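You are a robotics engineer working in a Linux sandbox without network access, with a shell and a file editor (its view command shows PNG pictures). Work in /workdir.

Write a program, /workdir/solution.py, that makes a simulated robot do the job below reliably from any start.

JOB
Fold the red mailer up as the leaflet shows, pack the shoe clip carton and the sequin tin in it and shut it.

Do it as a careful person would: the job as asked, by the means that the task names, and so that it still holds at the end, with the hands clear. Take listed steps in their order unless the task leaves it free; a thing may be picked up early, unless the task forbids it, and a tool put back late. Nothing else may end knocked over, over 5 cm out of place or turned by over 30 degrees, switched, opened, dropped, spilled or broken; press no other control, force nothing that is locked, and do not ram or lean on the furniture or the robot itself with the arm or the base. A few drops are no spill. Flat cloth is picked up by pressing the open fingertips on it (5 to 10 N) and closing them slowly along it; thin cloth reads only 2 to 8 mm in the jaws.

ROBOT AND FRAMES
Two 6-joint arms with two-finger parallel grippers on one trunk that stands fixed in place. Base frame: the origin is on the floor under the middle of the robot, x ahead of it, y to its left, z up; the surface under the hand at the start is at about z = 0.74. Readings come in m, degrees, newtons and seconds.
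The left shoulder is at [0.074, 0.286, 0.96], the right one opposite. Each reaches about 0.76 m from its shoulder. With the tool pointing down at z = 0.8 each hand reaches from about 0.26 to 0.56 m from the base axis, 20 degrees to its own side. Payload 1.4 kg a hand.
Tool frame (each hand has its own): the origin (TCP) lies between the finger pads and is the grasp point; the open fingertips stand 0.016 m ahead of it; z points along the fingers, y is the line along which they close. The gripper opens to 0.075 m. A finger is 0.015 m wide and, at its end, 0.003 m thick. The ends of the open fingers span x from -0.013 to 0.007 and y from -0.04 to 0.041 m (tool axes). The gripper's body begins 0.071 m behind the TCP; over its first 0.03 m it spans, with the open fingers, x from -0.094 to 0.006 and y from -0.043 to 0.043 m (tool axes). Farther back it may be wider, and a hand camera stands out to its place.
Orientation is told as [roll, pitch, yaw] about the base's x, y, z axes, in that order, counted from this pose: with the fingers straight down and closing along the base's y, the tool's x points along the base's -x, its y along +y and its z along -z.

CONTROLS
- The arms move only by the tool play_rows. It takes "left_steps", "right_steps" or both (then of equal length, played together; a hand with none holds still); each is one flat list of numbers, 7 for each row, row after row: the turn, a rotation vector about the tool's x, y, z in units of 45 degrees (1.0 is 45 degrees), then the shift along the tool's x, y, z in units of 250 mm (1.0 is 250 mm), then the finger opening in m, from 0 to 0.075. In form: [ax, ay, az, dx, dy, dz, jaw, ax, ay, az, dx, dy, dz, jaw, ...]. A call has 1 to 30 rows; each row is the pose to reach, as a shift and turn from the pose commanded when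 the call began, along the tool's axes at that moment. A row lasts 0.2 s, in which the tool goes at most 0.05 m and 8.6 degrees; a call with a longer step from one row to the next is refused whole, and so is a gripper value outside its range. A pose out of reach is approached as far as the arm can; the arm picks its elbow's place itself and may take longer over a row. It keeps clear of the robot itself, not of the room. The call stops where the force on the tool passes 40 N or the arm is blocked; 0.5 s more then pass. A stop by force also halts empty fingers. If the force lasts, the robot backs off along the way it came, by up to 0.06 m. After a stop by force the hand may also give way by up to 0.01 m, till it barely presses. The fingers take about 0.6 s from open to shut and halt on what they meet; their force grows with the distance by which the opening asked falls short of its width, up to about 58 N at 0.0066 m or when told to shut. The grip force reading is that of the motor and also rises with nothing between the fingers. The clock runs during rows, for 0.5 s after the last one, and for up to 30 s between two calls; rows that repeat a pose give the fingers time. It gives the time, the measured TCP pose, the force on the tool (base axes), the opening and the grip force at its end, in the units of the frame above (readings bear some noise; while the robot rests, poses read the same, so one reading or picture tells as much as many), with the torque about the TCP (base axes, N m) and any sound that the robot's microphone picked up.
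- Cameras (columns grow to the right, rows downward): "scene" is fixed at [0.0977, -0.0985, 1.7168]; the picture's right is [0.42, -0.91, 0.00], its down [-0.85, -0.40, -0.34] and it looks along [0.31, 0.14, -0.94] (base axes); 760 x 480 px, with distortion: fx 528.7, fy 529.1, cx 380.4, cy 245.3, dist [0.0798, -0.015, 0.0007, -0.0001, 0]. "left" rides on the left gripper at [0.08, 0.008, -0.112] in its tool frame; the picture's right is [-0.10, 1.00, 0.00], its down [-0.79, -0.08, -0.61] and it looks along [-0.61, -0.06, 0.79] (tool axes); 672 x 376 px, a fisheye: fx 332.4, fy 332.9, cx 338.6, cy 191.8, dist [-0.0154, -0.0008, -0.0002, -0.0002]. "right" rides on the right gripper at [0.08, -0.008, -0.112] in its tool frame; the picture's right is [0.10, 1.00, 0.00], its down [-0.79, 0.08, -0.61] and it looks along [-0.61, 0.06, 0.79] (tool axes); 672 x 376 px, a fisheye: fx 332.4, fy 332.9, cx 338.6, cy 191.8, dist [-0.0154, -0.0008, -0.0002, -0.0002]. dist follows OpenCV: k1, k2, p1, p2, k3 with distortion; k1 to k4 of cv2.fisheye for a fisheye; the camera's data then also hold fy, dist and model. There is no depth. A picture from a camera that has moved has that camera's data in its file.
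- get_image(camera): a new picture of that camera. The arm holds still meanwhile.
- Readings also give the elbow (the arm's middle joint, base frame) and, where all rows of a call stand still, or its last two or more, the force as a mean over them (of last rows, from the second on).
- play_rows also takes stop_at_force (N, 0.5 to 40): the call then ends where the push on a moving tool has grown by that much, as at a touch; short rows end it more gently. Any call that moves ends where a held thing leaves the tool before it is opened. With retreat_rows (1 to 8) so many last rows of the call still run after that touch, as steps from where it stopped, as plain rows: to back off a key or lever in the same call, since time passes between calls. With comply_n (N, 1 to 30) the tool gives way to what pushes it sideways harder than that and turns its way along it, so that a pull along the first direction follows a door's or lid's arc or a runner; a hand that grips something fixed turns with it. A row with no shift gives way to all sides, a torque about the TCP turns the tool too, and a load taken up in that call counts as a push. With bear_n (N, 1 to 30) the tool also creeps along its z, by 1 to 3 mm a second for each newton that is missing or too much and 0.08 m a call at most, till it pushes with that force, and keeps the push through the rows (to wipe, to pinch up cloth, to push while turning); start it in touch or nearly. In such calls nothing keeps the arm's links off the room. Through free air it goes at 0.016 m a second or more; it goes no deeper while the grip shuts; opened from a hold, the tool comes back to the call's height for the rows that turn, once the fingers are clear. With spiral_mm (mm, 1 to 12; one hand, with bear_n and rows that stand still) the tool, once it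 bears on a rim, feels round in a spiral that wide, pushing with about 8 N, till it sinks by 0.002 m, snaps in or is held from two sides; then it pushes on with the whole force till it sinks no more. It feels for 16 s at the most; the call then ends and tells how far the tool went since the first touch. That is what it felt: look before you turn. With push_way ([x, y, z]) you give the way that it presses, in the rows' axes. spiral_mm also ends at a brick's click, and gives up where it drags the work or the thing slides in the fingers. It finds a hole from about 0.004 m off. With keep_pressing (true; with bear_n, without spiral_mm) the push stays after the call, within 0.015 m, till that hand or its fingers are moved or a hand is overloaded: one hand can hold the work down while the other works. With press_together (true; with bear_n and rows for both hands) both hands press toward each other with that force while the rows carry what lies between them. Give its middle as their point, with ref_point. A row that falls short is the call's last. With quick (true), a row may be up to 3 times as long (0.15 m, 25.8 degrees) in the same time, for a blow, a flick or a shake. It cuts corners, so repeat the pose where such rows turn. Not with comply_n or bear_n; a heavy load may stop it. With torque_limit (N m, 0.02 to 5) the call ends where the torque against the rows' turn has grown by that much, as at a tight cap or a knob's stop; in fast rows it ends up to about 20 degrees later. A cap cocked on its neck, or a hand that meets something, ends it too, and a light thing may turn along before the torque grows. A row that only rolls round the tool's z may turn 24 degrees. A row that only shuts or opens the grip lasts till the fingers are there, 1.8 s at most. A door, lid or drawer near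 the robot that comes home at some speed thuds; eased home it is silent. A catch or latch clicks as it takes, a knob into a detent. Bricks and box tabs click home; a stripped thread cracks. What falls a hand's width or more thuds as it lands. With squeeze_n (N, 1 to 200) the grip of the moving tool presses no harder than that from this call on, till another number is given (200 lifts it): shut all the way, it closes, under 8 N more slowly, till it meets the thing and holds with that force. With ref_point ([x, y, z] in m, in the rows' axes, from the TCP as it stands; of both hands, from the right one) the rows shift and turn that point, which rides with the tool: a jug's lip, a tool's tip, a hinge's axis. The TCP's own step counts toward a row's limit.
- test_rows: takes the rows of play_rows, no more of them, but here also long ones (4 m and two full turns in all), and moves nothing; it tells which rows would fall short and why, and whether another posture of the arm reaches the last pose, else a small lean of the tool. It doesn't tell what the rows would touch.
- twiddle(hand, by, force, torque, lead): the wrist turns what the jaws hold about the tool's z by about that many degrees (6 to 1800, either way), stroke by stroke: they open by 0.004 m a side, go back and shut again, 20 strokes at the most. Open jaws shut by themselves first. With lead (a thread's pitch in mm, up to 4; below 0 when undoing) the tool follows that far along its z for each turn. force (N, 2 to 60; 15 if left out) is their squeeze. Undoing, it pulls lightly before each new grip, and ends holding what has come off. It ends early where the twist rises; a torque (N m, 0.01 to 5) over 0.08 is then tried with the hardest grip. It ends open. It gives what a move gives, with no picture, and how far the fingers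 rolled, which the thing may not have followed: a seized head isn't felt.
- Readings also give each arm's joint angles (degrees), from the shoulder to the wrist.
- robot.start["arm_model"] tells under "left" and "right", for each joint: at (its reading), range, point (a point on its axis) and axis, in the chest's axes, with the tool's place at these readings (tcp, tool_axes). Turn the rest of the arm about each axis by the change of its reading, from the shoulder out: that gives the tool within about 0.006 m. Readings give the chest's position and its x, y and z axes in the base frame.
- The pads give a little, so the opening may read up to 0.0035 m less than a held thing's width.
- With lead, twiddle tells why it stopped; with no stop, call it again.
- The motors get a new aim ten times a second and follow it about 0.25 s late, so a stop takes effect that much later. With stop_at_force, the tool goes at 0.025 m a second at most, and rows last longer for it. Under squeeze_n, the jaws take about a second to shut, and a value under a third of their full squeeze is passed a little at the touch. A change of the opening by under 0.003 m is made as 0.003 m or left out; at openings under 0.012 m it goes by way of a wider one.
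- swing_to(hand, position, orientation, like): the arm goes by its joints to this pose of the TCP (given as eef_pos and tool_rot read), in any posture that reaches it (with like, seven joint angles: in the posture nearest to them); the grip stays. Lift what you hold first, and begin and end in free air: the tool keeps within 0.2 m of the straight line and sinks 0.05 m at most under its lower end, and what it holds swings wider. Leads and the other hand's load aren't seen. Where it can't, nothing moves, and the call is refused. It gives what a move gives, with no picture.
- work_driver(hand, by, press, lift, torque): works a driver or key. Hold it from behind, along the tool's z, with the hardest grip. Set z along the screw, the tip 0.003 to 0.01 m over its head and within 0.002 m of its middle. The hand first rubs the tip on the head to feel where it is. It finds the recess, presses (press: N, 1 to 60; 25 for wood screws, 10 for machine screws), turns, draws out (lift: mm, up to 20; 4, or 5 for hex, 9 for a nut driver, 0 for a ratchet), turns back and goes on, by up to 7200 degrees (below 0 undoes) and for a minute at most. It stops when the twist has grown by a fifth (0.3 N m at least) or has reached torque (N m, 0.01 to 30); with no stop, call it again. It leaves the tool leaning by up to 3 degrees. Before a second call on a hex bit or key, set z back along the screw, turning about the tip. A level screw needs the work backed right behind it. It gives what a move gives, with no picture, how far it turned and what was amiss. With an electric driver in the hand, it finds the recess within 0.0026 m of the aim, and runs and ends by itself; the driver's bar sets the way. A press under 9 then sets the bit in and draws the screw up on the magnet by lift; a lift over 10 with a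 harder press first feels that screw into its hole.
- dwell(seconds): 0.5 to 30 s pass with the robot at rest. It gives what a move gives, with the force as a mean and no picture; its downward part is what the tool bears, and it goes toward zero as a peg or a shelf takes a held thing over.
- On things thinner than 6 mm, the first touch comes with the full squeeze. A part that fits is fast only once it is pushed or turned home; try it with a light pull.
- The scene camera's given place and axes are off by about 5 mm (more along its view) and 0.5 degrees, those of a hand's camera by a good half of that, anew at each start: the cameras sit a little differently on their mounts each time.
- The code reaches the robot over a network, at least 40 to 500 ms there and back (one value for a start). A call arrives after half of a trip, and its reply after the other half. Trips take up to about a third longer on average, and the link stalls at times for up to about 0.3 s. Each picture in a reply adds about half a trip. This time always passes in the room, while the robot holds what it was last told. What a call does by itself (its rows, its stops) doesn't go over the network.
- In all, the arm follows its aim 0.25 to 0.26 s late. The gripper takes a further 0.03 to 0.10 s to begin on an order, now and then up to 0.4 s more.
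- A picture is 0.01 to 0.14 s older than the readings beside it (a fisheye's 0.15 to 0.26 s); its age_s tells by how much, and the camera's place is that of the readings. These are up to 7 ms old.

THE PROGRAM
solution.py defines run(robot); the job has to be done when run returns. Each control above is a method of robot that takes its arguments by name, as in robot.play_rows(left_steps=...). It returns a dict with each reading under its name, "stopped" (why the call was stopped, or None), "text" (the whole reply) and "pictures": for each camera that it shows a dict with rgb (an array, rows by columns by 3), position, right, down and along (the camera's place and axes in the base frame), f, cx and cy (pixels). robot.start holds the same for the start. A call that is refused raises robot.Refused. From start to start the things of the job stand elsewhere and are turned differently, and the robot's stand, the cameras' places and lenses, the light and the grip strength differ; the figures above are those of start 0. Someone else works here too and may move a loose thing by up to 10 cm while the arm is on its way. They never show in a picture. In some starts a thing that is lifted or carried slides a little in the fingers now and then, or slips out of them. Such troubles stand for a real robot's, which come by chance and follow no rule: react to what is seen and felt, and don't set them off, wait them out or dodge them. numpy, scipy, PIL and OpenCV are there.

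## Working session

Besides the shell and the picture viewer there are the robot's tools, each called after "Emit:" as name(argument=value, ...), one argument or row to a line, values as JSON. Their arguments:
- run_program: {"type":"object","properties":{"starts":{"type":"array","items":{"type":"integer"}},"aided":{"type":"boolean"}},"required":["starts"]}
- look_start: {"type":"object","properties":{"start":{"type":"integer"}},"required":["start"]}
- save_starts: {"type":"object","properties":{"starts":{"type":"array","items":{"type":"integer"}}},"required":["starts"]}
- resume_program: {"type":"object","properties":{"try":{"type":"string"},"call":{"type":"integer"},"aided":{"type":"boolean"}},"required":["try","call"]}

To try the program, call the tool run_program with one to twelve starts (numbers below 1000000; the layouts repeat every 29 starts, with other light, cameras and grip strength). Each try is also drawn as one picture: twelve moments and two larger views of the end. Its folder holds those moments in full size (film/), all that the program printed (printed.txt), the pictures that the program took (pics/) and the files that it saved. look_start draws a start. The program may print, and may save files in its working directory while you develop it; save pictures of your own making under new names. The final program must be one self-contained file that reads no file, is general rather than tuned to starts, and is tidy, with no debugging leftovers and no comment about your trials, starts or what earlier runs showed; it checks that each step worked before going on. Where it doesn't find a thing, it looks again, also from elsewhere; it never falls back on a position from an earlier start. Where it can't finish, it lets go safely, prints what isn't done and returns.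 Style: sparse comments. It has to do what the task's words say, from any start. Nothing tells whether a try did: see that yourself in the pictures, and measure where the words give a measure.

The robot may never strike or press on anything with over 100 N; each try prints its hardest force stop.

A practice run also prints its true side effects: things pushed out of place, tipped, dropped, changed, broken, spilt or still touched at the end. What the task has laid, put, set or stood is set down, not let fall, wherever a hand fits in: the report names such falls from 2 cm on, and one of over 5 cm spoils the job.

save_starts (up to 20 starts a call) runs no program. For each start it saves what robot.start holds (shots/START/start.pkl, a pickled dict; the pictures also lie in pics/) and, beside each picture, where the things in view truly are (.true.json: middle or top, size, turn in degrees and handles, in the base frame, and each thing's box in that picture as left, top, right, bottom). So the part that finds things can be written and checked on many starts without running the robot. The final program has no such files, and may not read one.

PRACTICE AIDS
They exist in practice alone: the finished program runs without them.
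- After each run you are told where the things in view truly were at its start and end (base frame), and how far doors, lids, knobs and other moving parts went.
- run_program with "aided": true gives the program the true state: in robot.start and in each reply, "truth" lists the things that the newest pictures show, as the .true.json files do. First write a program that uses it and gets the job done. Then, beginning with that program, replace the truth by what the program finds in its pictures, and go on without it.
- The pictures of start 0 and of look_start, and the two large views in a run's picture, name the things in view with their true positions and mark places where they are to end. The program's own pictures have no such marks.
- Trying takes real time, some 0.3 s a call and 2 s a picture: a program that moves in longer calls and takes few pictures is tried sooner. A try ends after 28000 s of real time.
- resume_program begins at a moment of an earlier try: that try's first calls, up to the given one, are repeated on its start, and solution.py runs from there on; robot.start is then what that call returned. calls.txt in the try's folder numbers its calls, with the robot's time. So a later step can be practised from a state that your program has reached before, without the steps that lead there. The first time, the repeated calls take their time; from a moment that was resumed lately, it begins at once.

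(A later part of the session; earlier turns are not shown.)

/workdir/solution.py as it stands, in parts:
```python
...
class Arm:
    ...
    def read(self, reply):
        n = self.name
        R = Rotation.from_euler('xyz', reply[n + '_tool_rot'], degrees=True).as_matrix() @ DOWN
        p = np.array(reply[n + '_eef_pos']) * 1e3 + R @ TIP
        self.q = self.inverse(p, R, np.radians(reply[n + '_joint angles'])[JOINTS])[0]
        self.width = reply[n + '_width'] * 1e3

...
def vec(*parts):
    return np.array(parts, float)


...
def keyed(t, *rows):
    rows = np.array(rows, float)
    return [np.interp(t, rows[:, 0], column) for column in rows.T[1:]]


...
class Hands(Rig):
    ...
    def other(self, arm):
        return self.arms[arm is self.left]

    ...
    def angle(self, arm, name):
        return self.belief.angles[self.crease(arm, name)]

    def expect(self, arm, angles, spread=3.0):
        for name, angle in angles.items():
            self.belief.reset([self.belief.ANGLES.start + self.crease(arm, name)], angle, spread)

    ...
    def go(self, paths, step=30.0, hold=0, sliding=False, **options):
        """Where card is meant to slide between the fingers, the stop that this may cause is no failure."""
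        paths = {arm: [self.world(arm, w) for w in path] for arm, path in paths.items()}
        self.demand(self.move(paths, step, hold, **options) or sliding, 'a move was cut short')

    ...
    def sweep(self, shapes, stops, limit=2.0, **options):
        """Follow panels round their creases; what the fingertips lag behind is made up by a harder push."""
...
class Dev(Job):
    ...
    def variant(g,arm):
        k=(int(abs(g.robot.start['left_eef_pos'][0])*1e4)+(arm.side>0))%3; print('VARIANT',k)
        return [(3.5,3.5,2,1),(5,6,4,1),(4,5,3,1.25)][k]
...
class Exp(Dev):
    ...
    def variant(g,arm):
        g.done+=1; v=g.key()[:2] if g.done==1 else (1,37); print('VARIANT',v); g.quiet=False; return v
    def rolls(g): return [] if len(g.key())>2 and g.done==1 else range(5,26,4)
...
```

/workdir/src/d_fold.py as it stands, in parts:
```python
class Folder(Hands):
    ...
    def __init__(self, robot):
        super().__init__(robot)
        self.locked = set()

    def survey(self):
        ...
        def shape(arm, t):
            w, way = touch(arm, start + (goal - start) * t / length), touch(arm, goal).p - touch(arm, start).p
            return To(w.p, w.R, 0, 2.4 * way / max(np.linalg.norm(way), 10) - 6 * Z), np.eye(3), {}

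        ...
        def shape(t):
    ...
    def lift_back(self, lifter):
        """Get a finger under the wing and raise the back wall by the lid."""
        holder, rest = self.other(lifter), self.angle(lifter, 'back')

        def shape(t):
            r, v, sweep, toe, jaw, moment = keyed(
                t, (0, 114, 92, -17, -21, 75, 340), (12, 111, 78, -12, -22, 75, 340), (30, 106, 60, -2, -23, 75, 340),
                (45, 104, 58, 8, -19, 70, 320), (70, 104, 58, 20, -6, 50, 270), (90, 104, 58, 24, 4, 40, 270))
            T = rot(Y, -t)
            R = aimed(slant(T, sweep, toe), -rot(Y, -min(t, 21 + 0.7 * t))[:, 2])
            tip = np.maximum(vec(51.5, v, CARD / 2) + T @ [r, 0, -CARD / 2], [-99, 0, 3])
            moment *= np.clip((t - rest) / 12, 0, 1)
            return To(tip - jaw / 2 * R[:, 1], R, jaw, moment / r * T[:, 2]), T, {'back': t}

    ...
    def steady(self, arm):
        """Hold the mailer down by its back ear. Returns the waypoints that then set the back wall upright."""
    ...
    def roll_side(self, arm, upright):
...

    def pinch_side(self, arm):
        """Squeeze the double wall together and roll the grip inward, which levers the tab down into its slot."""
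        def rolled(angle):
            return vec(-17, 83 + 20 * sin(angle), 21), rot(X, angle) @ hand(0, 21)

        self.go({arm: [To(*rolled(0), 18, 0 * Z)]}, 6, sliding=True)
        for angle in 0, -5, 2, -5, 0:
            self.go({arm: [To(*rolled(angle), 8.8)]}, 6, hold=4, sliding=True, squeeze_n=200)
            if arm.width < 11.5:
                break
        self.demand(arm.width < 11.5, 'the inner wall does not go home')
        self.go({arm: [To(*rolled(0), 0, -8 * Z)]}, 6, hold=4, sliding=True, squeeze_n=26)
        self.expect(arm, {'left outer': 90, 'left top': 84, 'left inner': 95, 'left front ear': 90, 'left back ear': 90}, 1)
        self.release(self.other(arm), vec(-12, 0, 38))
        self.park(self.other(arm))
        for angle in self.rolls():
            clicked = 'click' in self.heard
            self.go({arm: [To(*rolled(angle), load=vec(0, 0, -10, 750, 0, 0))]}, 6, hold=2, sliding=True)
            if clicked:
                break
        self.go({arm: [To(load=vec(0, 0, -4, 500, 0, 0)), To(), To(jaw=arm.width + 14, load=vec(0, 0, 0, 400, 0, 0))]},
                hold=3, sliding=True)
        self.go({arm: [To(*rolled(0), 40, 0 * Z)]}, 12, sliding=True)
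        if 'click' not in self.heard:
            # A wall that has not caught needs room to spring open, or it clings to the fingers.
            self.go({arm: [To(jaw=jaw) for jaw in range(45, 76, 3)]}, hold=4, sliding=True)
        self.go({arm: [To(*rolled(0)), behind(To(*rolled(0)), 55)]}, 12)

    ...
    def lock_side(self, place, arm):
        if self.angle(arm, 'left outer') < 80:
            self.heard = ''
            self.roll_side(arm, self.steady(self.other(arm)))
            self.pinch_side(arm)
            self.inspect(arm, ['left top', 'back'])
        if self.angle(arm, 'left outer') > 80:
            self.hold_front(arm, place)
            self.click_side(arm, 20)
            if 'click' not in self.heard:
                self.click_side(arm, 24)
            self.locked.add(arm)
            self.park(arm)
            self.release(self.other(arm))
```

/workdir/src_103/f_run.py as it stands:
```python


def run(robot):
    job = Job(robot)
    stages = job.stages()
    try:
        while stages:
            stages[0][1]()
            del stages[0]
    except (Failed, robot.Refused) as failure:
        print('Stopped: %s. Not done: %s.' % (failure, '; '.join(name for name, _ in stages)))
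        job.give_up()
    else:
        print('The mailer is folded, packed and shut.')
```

```bash
cd /workdir; cat src/c_job.py; cat src/f_run.py
```

```text
# Work on the mailer is written for the left arm in the mailer's own axes (u, v, height above
# the table) and mirrored for the right arm, so v always grows toward the arm's own side.
BLANK_PLACE = np.array([394.0, 0, 17])
FRONT_PLACE = np.array([434.0, 15, 3])
BACK_PLACE = np.array([421.0, 0, 11])
BOX_PLACE = np.array([432.0, 0, 0])
SIDE_PLACES = BOX_PLACE, BOX_PLACE + 42 * Y
CLOSING_PLACE = np.array([412.0, 0, 25])
VANTAGES = [(340, 240, 10), (410, 330, 0), (350, 150, 18), (330, 400, 18)]
TABLE_TOP = (430, 0), (200, 560)
MATCH = 0.33
WIDTHS = {'carton': 47, 'tin': 52}
EAR_IN = 68


def vec(*parts):
    return np.array(parts, float)


def sin(degrees):
    return np.sin(np.radians(degrees))


def cos(degrees):
    return np.cos(np.radians(degrees))


def keyed(t, *rows):
    rows = np.array(rows, float)
    return [np.interp(t, rows[:, 0], column) for column in rows.T[1:]]


def hand(yaw, back=0.0, out=0.0):
    """Tool axes, the wrist leaning back toward the robot and out toward the arm's own side."""
    return rot(Y, -back) @ rot(X, -out) @ stance(yaw)


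def slant(T, sweep, toe):
    """A way in from the side, swept toward the crease of a panel with the axes T and toed in toward it."""
    return T @ [-cos(toe) * sin(sweep), -cos(toe) * cos(sweep), sin(toe)]


def behind(w, by):
    return To(w.p - by * w.R[:, 2], w.R, w.jaw)


def unloaded(shape, *stops):
    return [To(w.p, w.R, w.jaw, 0 * Z) for w in (shape(t)[0] for t in stops)]


def beyond(rest, *stops):
    return [rest] + [t for t in stops if t > rest + 8]


def outside(name, point, angles):
    """A point on the outer face of a panel, and the panel's axes (normal last, pointing inward)."""
    T, t = unfold((0, 0, 0), [angles.get(crease, 0) for crease in CREASES])[name]
    return T @ [*point, -CARD / 2] + t - TABLE * Z, T


def against(name, point, R, angles, moment):
    """Shut fingers on the outside of a panel, turning it about its crease."""
    panel = PANELS[name]
    p, T = outside(name, point, angles)
    f = np.linspace(0, 1, 60)[:, None, None]
    skin = np.concatenate([(h[:4] * (1 - f) + h[4:8] * f).reshape(-1, 3) for h in hand_hulls(p, R, 0, 1)[3:]])
    skin = (skin - p) @ T + [*point, 0]
    over = (skin @ panel.normals.T < (panel.outline * panel.normals).sum(1)).all(1)
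    lever = np.linalg.norm(np.cross(panel.axis, [*point, 0] - panel.pivot))
    return To(p - T[:, 2] * skin[over, 2].max(), R, 0, moment / lever * T[:, 2]), T, angles


class Hands(Rig):
    """Moves in the mailer's axes."""

    def __init__(self, robot):
        super().__init__(robot)
        self.belief = Belief(self.arms)
        self.spots = {}

    def other(self, arm):
        return self.arms[arm is self.left]

    def axes(self, arm):
        return rot(Z, self.belief.place[2]) * [1, arm.side, 1]

    def world(self, arm, w):
        B, origin = self.axes(arm), np.r_[self.belief.place[:2], TABLE]
        return To(None if w.p is None else origin + B @ w.p, None if w.R is None else B @ w.R * [1, arm.side, 1], w.jaw,
                  None if w.load is None else np.r_[B @ w.load[:3], arm.side * B @ w.load[3:]], w.step)

    def aim(self, arm):
        B, origin = self.axes(arm), np.r_[self.belief.place[:2], TABLE]
        return To(B.T @ (arm.aim[0] - origin), B.T @ arm.aim[1] * [1, arm.side, 1])

    def fixed(self, arm, p, R, jaw=None):
        """A waypoint that is tied to the table, not to the mailer (mirrored all the same)."""
        turn = self.axes(arm).T * [1, arm.side, 1]
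        return To(turn @ p - self.axes(arm).T @ [*self.belief.place[:2], 0], turn @ R, jaw)

    def crease(self, arm, name):
        return CREASES.index(name.replace('left', arm.name) if arm else name)

    def angle(self, arm, name):
        return self.belief.angles[self.crease(arm, name)]

    def expect(self, arm, angles, spread=3.0):
        for name, angle in angles.items():
            self.belief.reset([self.belief.ANGLES.start + self.crease(arm, name)], angle, spread)

    def demand(self, condition, trouble):
        if not condition:
            raise Failed(trouble)

    def go(self, paths, step=30.0, hold=0, sliding=False, **options):
        """Where card is meant to slide between the fingers, the stop that this may cause is no failure."""
        paths = {arm: [self.world(arm, w) for w in path] for arm, path in paths.items()}
        self.demand(self.move(paths, step, hold, **options) or sliding, 'a move was cut short')

    def room(self, arm, postures, jaws):
        """For each posture, the least gap between the arm and everything else."""
        other = self.other(arm)
        read = np.array([arm.balls(q, jaw) for q, jaw in zip(postures, jaws)])
        P = np.array([arm.balls(q, jaw, True) for q, jaw in zip(postures, jaws)])
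        x, y, z = np.moveaxis(P, -1, 0)
        beside = cdist(read.reshape(-1, 3), other.balls(other.q, other.width)) - BALLS[:, 5]
        trunk = read[..., 0] - np.where(np.abs(read[..., 1]) < 140, 184, 170) + 999 * (BALLS[:, 0] == 3)
        gaps = [z - TABLE, trunk, beside.min(1).reshape(x.shape) - 10,
                np.maximum(z - TABLE - 260, 665 - x), np.max([z - TABLE - 100, 400 + y, 490 - x], 0)]
        for name, (R, t) in unfold(self.belief.place, self.belief.angles).items():
            panel, local = PANELS[name], (P - t) @ R
            beyond = (local @ panel.normals.T - (panel.outline * panel.normals).sum(1)).max(-1)
            gaps.append(np.hypot(beyond.clip(0), local[..., 2]) - CARD / 2)
        for spot in self.spots.values():
            gaps.append(np.maximum(np.hypot(x - spot[0], y - spot[1]) - 45, z - TABLE - 20))
        return (np.min(gaps, 0) - BALLS[:, 5]).min(1)

    def route(self, arm, goal, jaw):
        """Postures and openings that lead to a goal with room to spare."""
        ends, jaws = (arm.q, goal), (arm.jaw, jaw)
        tight, tips = self.room(arm, ends, jaws), [arm.pose(q) for q in ends]
        random, best = np.random.default_rng(0), (-np.inf,)
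        for attempt in range(150):
            size = min(attempt, 25) * 6
            stops = [ends[0]]
            for q, (p, R) in zip(ends, tips):
                shift = random.uniform([-0.5, -0.3, 0, 0], [0.5, 1, 1, 0.7]) * size
                via = arm.solve(p + shift[:3] * [1, arm.side, 1] - shift[3] * R[:, 2], R, q)[0]
                stops.append(via + random.normal(0, size / 1000, 6) * (attempt % 2))
            stops = np.clip(stops + [goal], arm.limits[:, 0] + 0.05, arm.limits[:, 1] - 0.05)
            legs = [np.linspace(a, b, int(np.ceil((np.abs(b - a) / [0.05, 0.05, 0.05, 0.1, 0.1, 0.12]).max())) + 1)[1:]
                    for a, b in zip(stops, stops[1:])]
            path = np.concatenate(legs + [[goal]])
            openings = np.where(np.arange(len(path)) < len(legs[0]) + len(legs[1]) // 2, *jaws)
            far = cdist([arm.forward(q)[0] for q in path], [arm.forward(q)[0] for q in ends])
            spare = (self.room(arm, path, openings) - (tight - 2 + far / 5).min(1).clip(None, 24)).min()
            best = max(best, (spare, -attempt, path, openings))
            if best[0] > -attempt / 20:
                break
        self.demand(best[0] > -12, 'no free way for the %s arm' % arm.name)
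        return best[2:]

    def travel(self, arm, w, hold=0):
        if arm.adrift or np.linalg.norm(arm.pose()[0] - arm.aim[0]) > 15:
            self.anchor(arm)
        w = self.world(arm, w)
        goal, miss = arm.solve(w.p, w.R, HOME)
        self.demand(miss < 25, 'a place is out of the %s arm\'s reach' % arm.name)
        path = [To(*arm.pose(q), jaw) for q, jaw in zip(*self.route(arm, goal, arm.jaw if w.jaw is None else w.jaw))]
        arm.slack = arm.usual
        self.demand(self.move({arm: path}, 36, hold), 'a move was cut short')

    def hold(self, arm, u, v, R, jaw, push):
        """Press the card down on the table."""
        self.travel(arm, To(vec(u, v, 25), R, jaw))
        self.go({arm: [To(vec(u, v, 10), step=8), To(vec(u, v, 3), step=4), To(load=-push * Z / 2), To(load=-push * Z)]}, hold=1)

    def lift_off(self, arm, height=20.0):
        """Waypoints that take a hand up from where it presses."""
        p = self.aim(arm).p
        return [To(load=0 * Z), To(p + 8 * Z, step=8), To(p + height * Z)]

    def park(self, *arms):
        for arm in arms or self.arms:
            self.travel(arm, self.fixed(arm, vec(390, 265, 135), hand(-10, 8, 24), 0), hold=1)

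    def withdraw(self):
        """Let go and draw the hands back, the one that holds the mailer down last."""
        waiting = sorted(self.arms, key=lambda arm: -arm.load[2])
        for arm in waiting * 2:
            if arm in waiting and self.draw_back(arm):
                waiting.remove(arm)

    def draw_back(self, arm):
        (p, R), whole = arm.pose(), True
        if arm.load.any() or self.room(arm, [arm.q], [arm.width])[0] < 15:
            jaw = min(arm.width + 20, OPEN) if arm.width > 1.2 else 0
            whole = self.move({arm: [To(p, R, load=0 * Z), To(jaw=jaw), To(), To(), To(p - 45 * R[:, 2] + 8 * Z)]}, 12)
        self.anchor(arm)
        return whole

    def recover(self, failure):
        print('Backing off: %s.' % failure)
        self.withdraw()

    def shoot(self, arm):
        """A picture from a hand's camera or, for None, from the scene camera."""
        name = arm.name if arm else 'scene'
        view = View(self.robot.get_image(camera=name)['pictures'][name], arm)
        self.belief.prepare(view)
        return view

    def see(self, arms, doubtful):
        doubtful = [CREASES[self.crease(arms[0], name)] for name in doubtful]
        return self.belief.fit([self.shoot(arm) for arm in arms], doubtful)

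    def look(self, *arms, doubtful=()):
        before = self.belief.place.copy()
        self.demand(self.see(arms, doubtful), 'the mailer does not look as it should')
        self.demand(np.abs((self.belief.place - before) * [1, 1, 3]).max() < 35, 'the mailer has moved')

    def inspect(self, arm, doubtful=()):
        """Look at the mailer from both sides and, where it does not fit, once more from higher up."""
        cameras = arm, self.other(arm), None
        self.park(*cameras[:2])
        if not self.see(cameras, doubtful):
            for other in self.arms:
                self.travel(other, self.fixed(other, vec(340, 220, 230), hand(-25, 10, 15), 0), hold=1)
            self.demand(self.see(cameras, [*doubtful, 'front', 'back', 'lid']), 'the mailer cannot be made out')

    def repeat(self, step, arm, done, doubtful=(), tries=5):
        """Do a step until the pictures show that it has worked."""
        for _ in range(tries):
            if done():
                return
            try:
                step(arm)
            except Failed as failure:
                self.recover(failure)
            self.inspect(arm, doubtful)
        self.demand(done(), 'it did not work in %d tries' % tries)

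    def shut(self, arm, squeeze):
        self.go({arm: [To(jaw=0)]}, hold=5, squeeze_n=squeeze)
        for _ in range(4):
            width = arm.width
            self.wait()
            if width - arm.width < 0.5:
                break
        return arm.width

    def sweep(self, shapes, stops, limit=2.0, **options):
        """Follow panels round their creases; what the fingertips lag behind is made up by a harder push."""
        extra = {arm: np.zeros(3) for arm in shapes}
        for start, end in zip(stops, stops[1:]):
            paths = {arm: [] for arm in shapes}
            for arm, shape in shapes.items():
                for t in np.linspace(start, end, int(abs(end - start) // 8) + 2)[1:]:
                    w, T, _ = shape(t)
                    w.load[:3] += T @ extra[arm]
                    paths[arm].append(w)
            self.go(paths, 10, **options)
            for arm, shape in shapes.items():
                self.demand(np.linalg.norm(arm.pose()[0] - arm.aim[0]) < 28, 'the card does not follow the %s hand' % arm.name)
                extra[arm] = np.clip(extra[arm] + 0.7 * (self.axes(arm) @ shape(end)[1]).T @ arm.lacking(), -limit, limit)

    def prise(self, arm, crease, way, length, R, push):
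        """Pin the card at a crease with one finger, catch the flap's edge with the other and roll the hand to lift it."""
        def rolled(angle, width):
            T = rot(np.cross(way, Z), angle)
            half = width / 2 * T @ way
            pin = vec(*crease, CARD + 6 * abs(R[2, 0])) - np.clip(width - length, 0, 5) * way
            return To(pin + half, T @ R, load=np.r_[-push * Z, np.cross(half, push * Z) * (1 if angle > 0 else 0.2)])

        wide = min(length + 11, OPEN)
        w = rolled(-2, wide)
        self.travel(arm, To(w.p + 45 * Z, w.R, OPEN))
        self.go({arm: [To(w.p + 30 * Z, step=12)]}, hold=2)
        self.look(arm)
        self.go({arm: [To(w.p + 7 * Z, w.R, wide)]}, 6)
        self.settle(arm)
        self.go({arm: [To(w.p, step=4), w]}, hold=1)
        self.go({arm: [To(rolled(-2, length + 5).p, jaw=length + gap) for gap in (6, 2, -7)]}, hold=4, squeeze_n=26)
        for angles in [7], [14], [21, 28, 35]:
            self.go({arm: [rolled(angle, max(arm.width + 3, length)) for angle in angles]}, 5)
        self.wait(3)
        w = rolled(35, length)
        self.go({arm: [To(load=w.load / 4), To(jaw=min(length + 4, OPEN), load=0 * Z), To(),
                       To(w.p - 15 * w.R[:, 2], step=8), To(w.p - 15 * w.R[:, 2] + 20 * Z)]})


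def run(robot):
    job = Job(robot)
    stages = job.stages()
    for i, (name, stage) in enumerate(stages):
        try:
            stage()
        except (Failed, robot.Refused) as failure:
            print('Stopped: %s. Not done: %s.' % (failure, '; '.join(left for left, _ in stages[i:])))
            job.give_up()
            return
        print('Done: %s.' % name)
    print('The mailer is folded, packed and shut.')
```

```bash
cd /workdir; cat src/e_pack.py; diff src_104/d_fold.py src/d_fold.py
```

```text
class Packer(Folder):
    """From the open box to the shut one."""

    def __init__(self, robot):
        super().__init__(robot)
        self.carried = None

    def withdraw(self):
        """An item that is still in a hand is put back on the table first."""
        carried, self.carried = self.carried, None
        if carried:
            arm, name, lean = carried
            self.wait(1)
            p, berth = self.aim(arm).p, self.grip_at(arm, self.berth(arm), 0, 0).p
            height = 105 if p[2] > 40 or abs(p[1]) < 110 else p[2]
            if arm.width > WIDTHS[name] - 6:
                with suppress(Failed):
                    self.go({arm: [To(vec(*p[:2], height)), To(vec(*berth[:2], height))]}, 15)
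                    self.set_down(arm, name, lean)
        super().withdraw()

    def find(self, name, first=0):
        """Look for an item from one place after another."""
        found = []
        for x, y, back in np.roll(VANTAGES, -first, 0):
            for arm in self.arms:
                self.travel(arm, self.fixed(arm, vec(x, y, 200), hand(0, back, 5), 0), hold=1)
            found += [self.shoot(arm).spot(name, *TABLE_TOP) for arm in self.arms]
            if max(found)[0] > 0.58:
                break
        if max(found)[0] < MATCH:
            found.append(self.shoot(None).spot(name, *TABLE_TOP))
        self.demand(max(found)[0] > MATCH, 'the %s is nowhere to be seen' % name)
        return vec(*max(found)[1:])

    def grip_at(self, arm, spot, yaw, lean):
        return self.fixed(arm, vec(spot[0], spot[1] * arm.side, 4 + 5 * abs(sin(lean))), rot(Z, yaw) @ hand(0, lean), OPEN)

    def ease(self, arm, w):
        """How comfortable a waypoint is for the arm."""
        w = self.world(arm, w)
        q, miss = arm.solve(w.p, w.R, HOME)
        margin = np.degrees(np.minimum(q - arm.limits[:, 0], arm.limits[:, 1] - q)).min()
        room = self.room(arm, [arm.solve(w.p + 25 * Z, w.R, q)[0]], [w.jaw])[0]
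        return min(margin, 18) + min(np.degrees(q[2]), 70) + min(room, 15) + 8 * w.R[1, 0] * arm.side - 10 * miss

    def take(self, name, leans):
        """Grip an item and lift it a little."""
        for attempt in range(5):
            spot = self.spots.pop(name) if name in self.spots else self.find(name, attempt)
            arm = self.left if spot[1] > 0 else self.right
            yaws = (-70, -40, 0) if name == 'tin' else wrap(spot[2] * arm.side + vec(0, 180))
            yaw, lean = max(((yaw, lean) for yaw in yaws for lean in leans),
                            key=lambda way: self.ease(arm, self.grip_at(arm, spot, *way)) - abs(way[1] - leans[0]) / 4)
            w = self.grip_at(arm, spot, yaw, lean)
            self.travel(arm, To(w.p + 55 * Z + 15 * w.R[:, 0], w.R, OPEN), hold=2)
            score, *seen = self.shoot(arm).spot(name, spot, 130)
            turn = 0 if name == 'tin' else wrap(2 * (seen[2] * arm.side - yaw)) / 2
            if score > MATCH:
                self.spots[name] = vec(*seen)
                if np.linalg.norm(seen[:2] - spot[:2]) < 14 and abs(turn) < 13:
                    break
        else:
            raise Failed('the %s is not where it seemed to be' % name)
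        w = self.grip_at(arm, seen, yaw + turn, lean)
        self.go({arm: [To(w.p + 24 * Z, w.R)]}, 10)
        self.settle(arm, within=2)
        self.go({arm: [w]}, 8, hold=1)
        self.settle(arm, within=2)
        del self.spots[name]
        self.demand((arm.pose()[0] - arm.aim[0])[2] < 8, 'a finger has come down on the %s' % name)
        self.demand(abs(self.shut(arm, 20 if name == 'tin' else 14) - WIDTHS[name]) < 5, 'the %s is not between the fingers' % name)
        self.carried = arm, name, lean
        self.go({arm: [To(w.p + 10 * Z, step=8), To(w.p + 22 * Z)]})
        return self.carried

    def berth(self, arm):
        """A place for an item beside the room that the folding takes."""
        poses = unfold(self.belief.place, self.belief.angles)
        edge = max((PANELS[name].outline @ R[1] * arm.side).max() + t[1] * arm.side for name, (R, t) in poses.items())
        return vec(410, max(385, edge + 62) * arm.side)

    def set_down(self, arm, name, lean):
        spot = self.berth(arm)
        w = self.grip_at(arm, spot, -40, lean)
        self.go({arm: [To(w.p + 22 * Z, w.R)]}, 20)
        self.settle(arm, within=3)
        self.go({arm: [To(w.p + Z)]}, 8, hold=1)
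        self.carried = None
        self.go({arm: [To(jaw=OPEN), To(), To(), To(w.p + 20 * Z, step=10),
                       To(w.p + 55 * Z + 15 * w.R[:, 0])]}, hold=1)
        score, *seen = self.shoot(arm).spot(name, spot, 130)
        self.demand(score > MATCH, 'the %s is not where it was set down' % name)
        self.spots[name] = vec(*seen)

    def set_aside(self, name):
        for _ in range(5):
            try:
                if name not in self.spots:
                    self.spots[name] = self.find(name)
                x, y, _ = self.spots[name]
                if abs(y) > 365 and abs(x - 410) < 40:
                    return
                self.set_down(*self.take(name, (0, 15, -15, 30, -30)))
            except Failed as failure:
                self.recover(failure)
        raise Failed('the %s cannot be set aside' % name)

    def put_in(self, arm, name, lean, floor):
        R = hand(-90, 13, lean)
        p = vec(10, -5, floor + 11 + 5 * abs(sin(lean)))
        self.go({arm: [To(vec(-5, 215, 40), R), To(vec(-10, 170, 100)), To(vec(-10, 0, 100))]}, 24)
        self.go({arm: [To(vec(2, -5, 76))]}, 10)
        self.settle(arm)
        self.demand(arm.width > 30, 'the %s has slipped' % name)
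        self.go({arm: [To(p)]}, 8, hold=1)
        self.settle(arm, within=2)
        self.carried = None
        self.go({arm: [To(jaw=arm.width + 9), To(), To(), To(p + [-4, 0, 30], step=8), To(vec(-8, 0, 105))]}, 15, hold=1)

    def inside(self, spot):
        return (np.abs(rot(Z, -self.belief.place[2])[:2, :2] @ (spot[:2] - self.belief.place[:2])) < [45, 72]).all()

    def pack(self, name, floor):
        for _ in range(4):
            try:
                arm, _, lean = self.take(name, (15, 0, 30))
                self.put_in(arm, name, lean, floor)
                score, *seen = self.shoot(arm).spot(name, self.belief.place, 100, floor)
                self.park(arm)
                if score > 0.2 and self.inside(vec(*seen)):
                    return
            except Failed as failure:
                self.recover(failure)
            self.inspect(self.left)
            self.spots[name] = self.find(name)
            if self.inside(self.spots[name]):
                del self.spots[name]
                return
        raise Failed('the %s does not get into the mailer' % name)

    def wing(self, arm):
        name = 'left wing'
        self.hold_front(arm, (417, 0, 0))
        rest, back, lid = (self.angle(arm, n) for n in (name, 'back', 'lid'))
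        stances = (0, -90, 0, 62), (60, -90, 10, 62), (120, -90, 35, 58), (165, -90, 48, 41)
        fresh = np.interp(rest, [10, 30], [1, 0])

        def shape(t):
            # A fresh crease is stiff enough to pull the back wall and the lid forward.
            moment = np.interp(t - rest, [0, 15, 35, 80], [0, 110, 160, 170])
            nod, give = fresh * vec(*keyed(t, (0, 0, 0), (30, 4, 6), (60, 4.5, 4), (90, 2.5, 2), (120, 0, 0)))
            give -= np.interp(t, [90, 120, 160, 180], [0, 1, 6, 8])
            return against(name, (162, 77.2 + 38), hand(*keyed(t, *stances)),
                           {'back': back + nod * moment / 160, 'lid': lid + give, name: t}, moment)

        w, T, _ = shape(rest)
        w = To(w.p - 10 * T[:, 2], w.R, 0)
        self.travel(arm, behind(w, 35))
        self.go({arm: [w]}, 10)
        self.sweep({arm: shape}, beyond(rest, 30, 45, 60, 75, 90, 120, 145, 165, 180), limit=1.5)
        self.wait(12)  # Held long, the crease sets, and the wings later back the tuck flap.
        back = unloaded(shape, 150, 130, 110, 88)
        self.expect(arm, {name: 93})
        self.go({arm: back + [To(back[-1].p + 20 * Y), behind(To(back[-1].p + 20 * Y, back[-1].R), 20)]}, 14)
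        self.park(arm)
        self.release(self.other(arm))

    def tuck(self, arm):
        """Take the tuck flap by its faces and turn it about its crease while the lid gives way backward."""
        self.hold_front(arm, (440, 0, 0))
        back, lid, rest = (self.angle(arm, name) for name in ('back', 'lid', 'tuck'))

        def shape(t):
            tuck, lean, on_tuck, on_lid = keyed(
                t, (0, rest, lid, 0, 0), (14, rest + 14, lid, 260, 0), (45, 45, -6, 270, 150), (70, 70, -16, 280, 250),
                (124, 124, -47, 280, 280), (160, 95, -22, 0, 0), (185, 72, -8, 0, 0), (200, 58, 6, -60, -150))
            angles = {'back': back, 'lid': lean, 'tuck': tuck}
            tip, T = outside('tuck', (234, 9), angles)
            push = (on_tuck + on_lid) / 100 * vec(cos(lean), 0, sin(lean))
            R = hand(-90, back + lean + tuck - 90, 38)
            return To(tip + CARD / 2 * T[:, 2], R, 0, np.r_[push, np.cross(T @ [-24, 0, 0], push) - on_tuck * Y]), T, angles

        w, = unloaded(shape, 0)
        self.travel(arm, To(w.p + 42 * Z + 20 * Y, rot(Y, -6) @ w.R, 40))
        self.go({arm: [To(w.p, w.R)]}, 12, hold=1)
        self.settle(arm)
        self.demand(self.shut(arm, 45) < 6, 'the tuck flap is not between the fingers')
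        self.sweep({arm: shape}, [0, 20, 45, 70, 97, 124])
        self.wait(2)
        self.sweep({arm: shape}, [124, 185, 200], limit=0)
        self.expect(arm, {'tuck': 60, 'lid': -1}, 5)
        p = self.aim(arm).p
        self.go({arm: [To(jaw=30, load=0 * Z), To(), To(), To(p + [5, 25, 10]), To(p + [10, 100, 14])]}, 15)
        self.park(arm)
        self.carry(self.other(arm), CLOSING_PLACE)
        self.release(self.other(arm))

    def lower_lid(self, front):
        """One hand bends the tuck flap in from the front while the other brings the lid down from behind."""
        rear = self.other(front)
        lid, tuck = self.angle(front, 'lid'), self.angle(front, 'tuck')

        def angles(t):
            least, bent = keyed(t, (0, lid, tuck), (8, lid + 5, max(tuck + 10, 76)), (16, lid + 12, max(tuck + 15, 87)),
                                (32, 25, 97), (48, 42, 109), (64, 56, 117), (80, 67, 112))
            return {'back': 90, 'lid': max(least, lid + min(t, 8) / 2), 'tuck': bent}

        def on_tuck(t):
            reach, lean, moment = keyed(t, (0, 32, 18, 0), (8, 33, 18, 30), (16, 34, 20, 75), (32, 35, 24, 125),
                                        (48, 35, 28, 180), (64, 35, 31, 235), (80, 26, 32, 170))
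            return against('tuck', (210 + reach, 0), hand(-68, lean, 30), angles(t), moment)

        def on_lid(t):
            reach, lean, moment, lead = keyed(t, (16, 48, -30, 0, 0), (32, 39, -25, 80, 3), (48, 32, -20, 210, 4),
                                              (64, 32, -16, 270, 4), (80, 32, -16, 280, 3))
            return against('lid', (110.2 + reach, 0), hand(-20, lean, 45), {'back': 90, 'lid': angles(t)['lid'] + lead}, moment)

        behind_lid, = unloaded(on_lid, 16)
        self.travel(rear, To(behind_lid.p + [36, 10, 15], behind_lid.R, 0))
        w, T, _ = on_tuck(0)
        self.travel(front, To(w.p - 28 * T[:, 2], w.R, 0))
        self.go({front: [To(w.p - 10 * T[:, 2])], rear: [To(behind_lid.p + 22 * X)]}, 8)
        self.settle(front, rear, within=2)
        self.sweep({front: on_tuck}, [0, 0, 8, 16], limit=1.5)
        self.go({rear: [behind_lid]}, 8)
        self.sweep({front: on_tuck, rear: on_lid}, range(16, 81, 8), limit=2.5)
        self.expect(front, {'lid': 75, 'tuck': 100})
        p = self.aim(front).p
        self.go({front: [To(p + [-8, 0, 4], load=0 * Z), To(p + [-10, 8, 45], hand(-68, 24, 30)), To(vec(-32, 12, 112))]}, 8)
        self.go({front: [To(vec(-32, 12, 80), load=-2 * Z)]}, 8)
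        self.go({rear: [To(load=0 * Z), To(self.aim(rear).p + [12, 5, 25])]}, 12)

    def close(self, arm):
        if self.angle(arm, 'lid') < 25:
            self.bring(CLOSING_PLACE, arm)
        if self.angle(arm, 'lid') < 62:
            self.lower_lid(arm)
        else:
            self.travel(arm, To(vec(-32, 12, 125), hand(-68, 24, 30), 0))
        self.go({arm: [To(vec(-34, 12, 63), load=-4 * Z), To(load=-7 * Z), To(load=-10 * Z)]}, 6, hold=2)
        self.wait(4)
        self.expect(arm, {'lid': 91, 'tuck': 88})
        self.go({arm: self.lift_off(arm, 50)})


class Job(Packer):
    def prepare(self):
        self.survey()
        self.calibrate((20, 130, 120, 0, 10, 90), (60, 120, 90, 30, 35, 110), (-20, 110, 60, -30, 45, 80),
                       (-40, 135, 70, -85, 5, 90))
        for name in WIDTHS:
            self.set_aside(name)
        self.inspect(self.left)
        self.bring(BLANK_PLACE, self.left)
        self.calibrate((40, 130, 50, -10, 25, 170), (50, 125, 80, 20, 35, 110), (-20, 115, 55, -45, 45, 80),
                       (-40, 135, 60, -85, 5, 90))
        self.park()

    def work(self, place, step, arm, done, doubtful):
        """Repeat a step with the mailer at its place each time."""
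        def placed(arm):
            self.bring(place, self.other(arm))
            if not done():
                step(arm)

        self.repeat(placed, arm, done, doubtful, 7)

    def raise_walls(self):
        def until(place, step, arm, name, least, *others):
            self.work(place, step, arm, lambda: self.angle(arm, name) > least, [name, *others])

        left, right = self.arms
        until(BLANK_PLACE, self.prise_front, left, 'front', 8)
        until(BLANK_PLACE, self.lift_front, left, 'front', 40)
        until(BLANK_PLACE, self.prise_wing, left, 'left wing', 8)
        until(BLANK_PLACE, self.lift_back, left, 'back', 31, 'left wing')
        until(FRONT_PLACE, partial(self.bend, 'front'), right, 'front', 78, 'left front ear', 'right front ear')
        until(BACK_PLACE, partial(self.bend, 'back'), left, 'back', 66, 'left back ear', 'left wing')

    def turn_ears_in(self):
        names = 'left back ear', 'left front ear'
        for arm in self.arms:
            self.repeat(self.ears, arm, lambda: min(self.angle(arm, name) for name in names) > EAR_IN, ['back', *names])

    def fold_sides(self):
        names = 'left outer', 'left top', 'left inner'
        for arm, place in zip(self.arms, SIDE_PLACES):
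            self.work(place, self.prise_side, arm, lambda: sum(self.angle(arm, name) for name in names) > 9, names[2:])
            self.work(place, self.raise_side, arm, lambda: self.angle(arm, names[0]) > 22, names[::2])
            self.work(place, partial(self.lock_side, place), arm, lambda: arm in self.locked and self.angle(arm, names[0]) > 80,
                      ['left top', 'back'])

    def pack_items(self):
        self.bring(BOX_PLACE, self.right)
        self.pack('carton', CARD)
        self.inspect(self.left)
        self.pack('tin', CARD + 17)
        self.inspect(self.left)

    def bend_flaps(self):
        for arm in self.arms:
            self.repeat(self.wing, arm, lambda: self.angle(arm, 'left wing') > 78, ['lid', 'left wing'])
        self.repeat(self.tuck, self.left, lambda: self.angle(self.left, 'tuck') > 42, ['lid', 'tuck'])

    def shut_lid(self):
        self.repeat(self.close, self.right, lambda: self.angle(self.right, 'lid') > 87, ['lid'])

    def give_up(self):
        try:
            self.withdraw()
            self.park()
        except (Failed, self.robot.Refused) as failure:
            print('The hands stay where they are: %s.' % failure)

    def stages(self):
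        return [('laying the blank out', self.prepare), ('raising the front and back walls', self.raise_walls),
                ('turning the ears in', self.turn_ears_in), ('folding the side walls', self.fold_sides),
                ('packing the carton and the tin', self.pack_items), ('bending the wings and the tuck flap', self.bend_flaps),
                ('shutting the lid', self.shut_lid)]
298c298
<         def shape(t):
---
>         def shape(t, reach=37):
301c301
<             tip, T, angles = self.flap(outer, fold / 2, fold / 2, 37)
---
>             tip, T, angles = self.flap(outer, fold / 2, fold / 2, reach)
307c307
<             return To(tip + jaw / 2 * R[:, 1], R, jaw, push * T[:, 2] if t < 180 else -4 * Z), T, angles
---
>             return To(tip + jaw / 2 * R[:, 1], R, jaw, push * T[:, 2] if t < 180 else -172 / (reach + 6) * Z), T, angles
315,316c315,320
<         self.sweep({arm: shape}, [185, 205], limit=0)
<         self.go({self.other(arm): upright}, 8, hold=1)
---
>         early, near = self.variant(arm)
>         if early:
>             self.go({arm: [shape(185, reach)[0] for reach in np.linspace(37, near, 4)]}, 8)
>         else:
>             self.sweep({arm: shape}, [185, 205], limit=0)
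>         self.go({self.other(arm): upright}, 8, hold=2)
318c322
<         self.sweep({arm: shape}, [205, 230, 260], limit=0, sliding=True)
---
>         self.sweep({arm: lambda t: shape(t, np.interp(t, [205, 250], [near, 37]))}, [185] * early + [205, 230, 260], limit=0, sliding=True)
335c339
<         for angle in range(5, 26, 4):
---
>         for angle in self.rolls():
342c346,350
<         self.go({arm: [To(*rolled(0), 40, 0 * Z), To(), behind(To(*rolled(0)), 55)]}, 12)
---
>         self.go({arm: [To(*rolled(0), 40, 0 * Z)]}, 12, sliding=True)
>         if 'click' not in self.heard:
>             # A wall that has not caught needs room to spring open, or it clings to the fingers.
>             self.go({arm: [To(jaw=jaw) for jaw in range(45, 76, 3)]}, hold=4, sliding=True)
>         self.go({arm: [To(*rolled(0)), behind(To(*rolled(0)), 55)]}, 12)
```

```bash
cd /workdir; python - <<'E'
p='src/d_fold.py'
s=open(p).read()
def rep(a,b):
    global s
    assert s.count(a)==1,a
    s=s.replace(a,b)
rep("def shape(t, reach=37):","def shape(t):")
rep("fold / 2, fold / 2, reach)","fold / 2, fold / 2, 37)")
rep("-172 / (reach + 6) * Z","-4 * Z")
i=s.index("        early, near = self.variant(arm)"); j=s.index("    def pinch_side")
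s=s[:i]+"""        self.go({arm: [shape(185)[0]] * 4}, 8)
        self.go({self.other(arm): upright}, 8, hold=2)
        self.expect(arm, {'back': 88})
        self.sweep({arm: shape}, [185, 205, 230, 260], limit=0, sliding=True)

"""+s[j:]
rep("for angle in self.rolls():","for angle in range(5, 26, 4):")
rep("    def pinch_side(self, arm):","    def pinch_side(self, arm, effort):")
rep("hold=4, sliding=True, squeeze_n=26)\n        self.expect","hold=4, sliding=True, squeeze_n=26 * effort)\n        self.expect")
rep("load=vec(0, 0, -10, 750, 0, 0))","load=effort * vec(0, 0, -10, 750, 0, 0))")
rep("""            self.heard = ''
            self.roll_side(arm, self.steady(self.other(arm)))
            self.pinch_side(arm)
""","""            self.heard = ''
            self.roll_side(arm, self.steady(self.other(arm)))
            self.pinches.append(arm)
            self.pinch_side(arm, 1 if self.pinches.count(arm) == 1 else 1.4)
""")
rep("""        self.locked = set()
""","""        self.locked, self.pinches = set(), []
""")
rep("""        holder, rest = self.other(lifter), self.angle(lifter, 'back')

""","""        holder, rest = self.other(lifter), self.angle(lifter, 'back')
        deeper = np.interp(self.angle(lifter, 'left wing'), [24, 42], [0, 18])

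""")
rep("""            r, v, sweep, toe, jaw, moment = keyed(
                t, (0, 114, 92, -17, -21, 75, 340), (12, 111, 78, -12, -22, 75, 340), (30, 106, 60, -2, -23, 75, 340),
                (45, 104, 58, 8, -19, 70, 320), (70, 104, 58, 20, -6, 50, 270), (90, 104, 58, 24, 4, 40, 270))
""","""            r, v, sweep, toe, jaw, moment = keyed(
                t, (0, 114, 92, -17, -21, 75, 340), (12, 111, 78, -12, -22, 75, 340), (30, 106, 60, -2, -23, 75, 340),
                (45, 104, 58, 8, -19, 70, 320), (70, 104, 58, 20, -6, 50, 270), (90, 104, 58, 24, 4, 40, 270))
            v = max(v - deeper, 58)
""")
open(p,'w').write(s)
E
./mkfinal; grep -n "variant\|rolls()\|truth\|open(" solution.py; cat w/d33.py | head -40; (timeout 100 python w/d33.py 2>&1 | tail -5)
```

```text
exec(open('w/dry.py').read())
class V:
    def __init__(s,g): s.g=g
    def spot(s,name,c,*a): return (1,*s.g.items[name])
Dry.shoot=lambda g,arm: V(g)
Dry.shut=lambda g,a,s: (setattr(a,'jaw',0),setattr(a,"width",50 if s in(14,20) else 2.5),a.width)[-1]
Dry.inspect=lambda g,a,d=(): g.park()
Dry.variant=lambda g,a:(1,26); Dry.rolls=lambda g:range(5,26,4)
Dry.demand=lambda g,c,t:None
for d in (0,0,0),:
    print('==',d); g=Dry(BLANK_PLACE+d); g.items=dict(tin=vec(410,385,0),carton=vec(410,-385,40)); g.spots=dict(g.items); g.park(); g.raise_walls(); print('-- ears'); g.belief.angles[1]=70; g.turn_ears_in(); print('-- sides'); 
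    g.fold_sides(); print('-- pack'); g.inside=lambda s:True; g.pack_items(); print('-- flaps'); g.bend_flaps(); print('-- lid'); g.shut_lid()
  File "<string>", line 269, in work
  File "<string>", line 239, in repeat
  File "<string>", line 267, in placed
  File "<string>", line 365, in lock_side
AttributeError: 'Dry' object has no attribute 'pinches'
```

```bash
cd /workdir; sed -i 's/Dry.variant=lambda g,a:(1,26); Dry.rolls=lambda g:range(5,26,4)/Dry.pinches=[]/' w/d33.py; sed -i 's/self.go({arm: \[shape(185)\[0\]\] \* 4}, 8)/self.go({arm: [shape(185)[0]]}, 8, hold=3)/' src/d_fold.py; ./mkfinal; grep -n "def move" -A52 src/a_core.py; (timeout 200 python w/d33.py 2>&1 | tail -12)
```

```text
264:    def move(self, paths, step=30.0, hold=0, **options):
265-        """Play the waypoints, leading each joint by its friction's dead band."""
266-        rows = self.sample(paths, step)
267-        at = {arm: arm.solve(*arm.aim, arm.q)[0] if arm.load.any() else arm.q for arm in paths}
268-        begin = dict(at)
269-        jaw = {arm: arm.jaw for arm in paths}
270-        push = {arm: arm.torques(arm.q, arm.load) / STIFFNESS for arm in paths}
271-        wanted, plan = {}, {arm: [] for arm in paths}
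272-        for arm in paths:
273-            q, wanted[arm] = arm.q, []
274-            for p, R, _, arm.load in rows[arm]:
275-                q = arm.solve(p, R, q)[0]
276-                wanted[arm].append(q)
277-        for k in range(len(rows[arm])):
278-            reverse = False
279-            for arm in paths:
280-                change = wanted[arm][k] - at[arm]
281-                lead = np.where(np.abs(change) > 0.002, np.sign(change), arm.lead)
282-                reverse |= bool(np.any((lead != arm.lead)[:3] & (np.abs(change)[:3] > 0.005)))
283-                arm.lead = lead
284-            if reverse and step < 15:
285-                for arm in paths:
286-                    plan[arm].append((at[arm] + arm.band(at[arm]) + push[arm], jaw[arm]))
287-            for arm in paths:
288-                q = wanted[arm][k]
289-                ahead = LAG * (wanted[arm][min(k + 1, len(rows[arm]) - 1)] - q)
290-                at[arm] = np.where(np.abs(q - at[arm]) > 0.002, q, at[arm])
291-                jaw[arm], push[arm] = rows[arm][k][2], arm.torques(q, rows[arm][k][3]) / STIFFNESS
292-                plan[arm].append((at[arm] + arm.band(at[arm]) + arm.lead * PLAY + push[arm] + ahead, jaw[arm]))
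293-        for arm in paths:
294-            plan[arm] += plan[arm][-1:] * hold
295-            p, R, arm.jaw, arm.load = rows[arm][-1]
296-            arm.aim, arm.travel = (p, R), wanted[arm][-1] - begin[arm]
297-        return self.play(plan, options)
298-
299-    def play(self, plan, options):
300-        poses = {arm: [(arm.sent, arm.jaw)] for arm in plan}
301-        for k in range(len(next(iter(plan.values())))):
302-            parts = 1
303-            for arm in plan:
304-                (p, R), (p1, R1) = (arm.forward(q)[:2] for q in (poses[arm][-1][0], plan[arm][k][0]))
305-                parts = max(parts, np.linalg.norm(p1 - p - (R1 - R) @ TIP) / 46, np.linalg.norm(log(R.T @ R1)) / 8)
306-            parts = int(np.ceil(parts))
307-            for arm in plan:
308-                q, (q1, jaw) = poses[arm][-1][0], plan[arm][k]
309-                q1 = np.clip(q1, arm.limits[:, 0] + 0.005, arm.limits[:, 1] - 0.005)
310-                poses[arm] += [(q + (q1 - q) * (i + 1) / parts, jaw) for i in range(parts)]
311-        for first in range(1, len(poses[arm]), 30):
312-            steps = {}
313-            for arm in plan:
314-                p0, R0 = arm.forward(arm.sent)[:2]
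315-                steps[arm.name + '_steps'] = flat = []
316-                for arm.sent, jaw in poses[arm][first:first + 30]:
tuck:196 l tu3@[25 9 171]
carry:171 r fr0@[-52 30 46] tip-fr0@[-48 25 46]
carry:172 r fr0 rt8 ri8 tip-fr0
release:176 r fr0@[-59 38 46] rt8@[-59 38 46] ri8@[-59 38 46] tip-fr0@[-59 38 46] J10(6)@[-64 74 72]
-- lid
lower_lid:228 l tip-lid0@[49 0 109]
  sweep64 r tu7
  sweep72 r tu7
  sweep80 r lid7 tu7
lower_lid:233 r tip-lid0@[-32 12 80] tip-tu1@[-32 12 80]
close:243 r lid0@[-34 12 63] tu0@[-34 12 63] tip-lid0@[-33 12 72] tip-tu0@[-33 12 72]
close:246 r tip-lid0@[-34 12 63]
```

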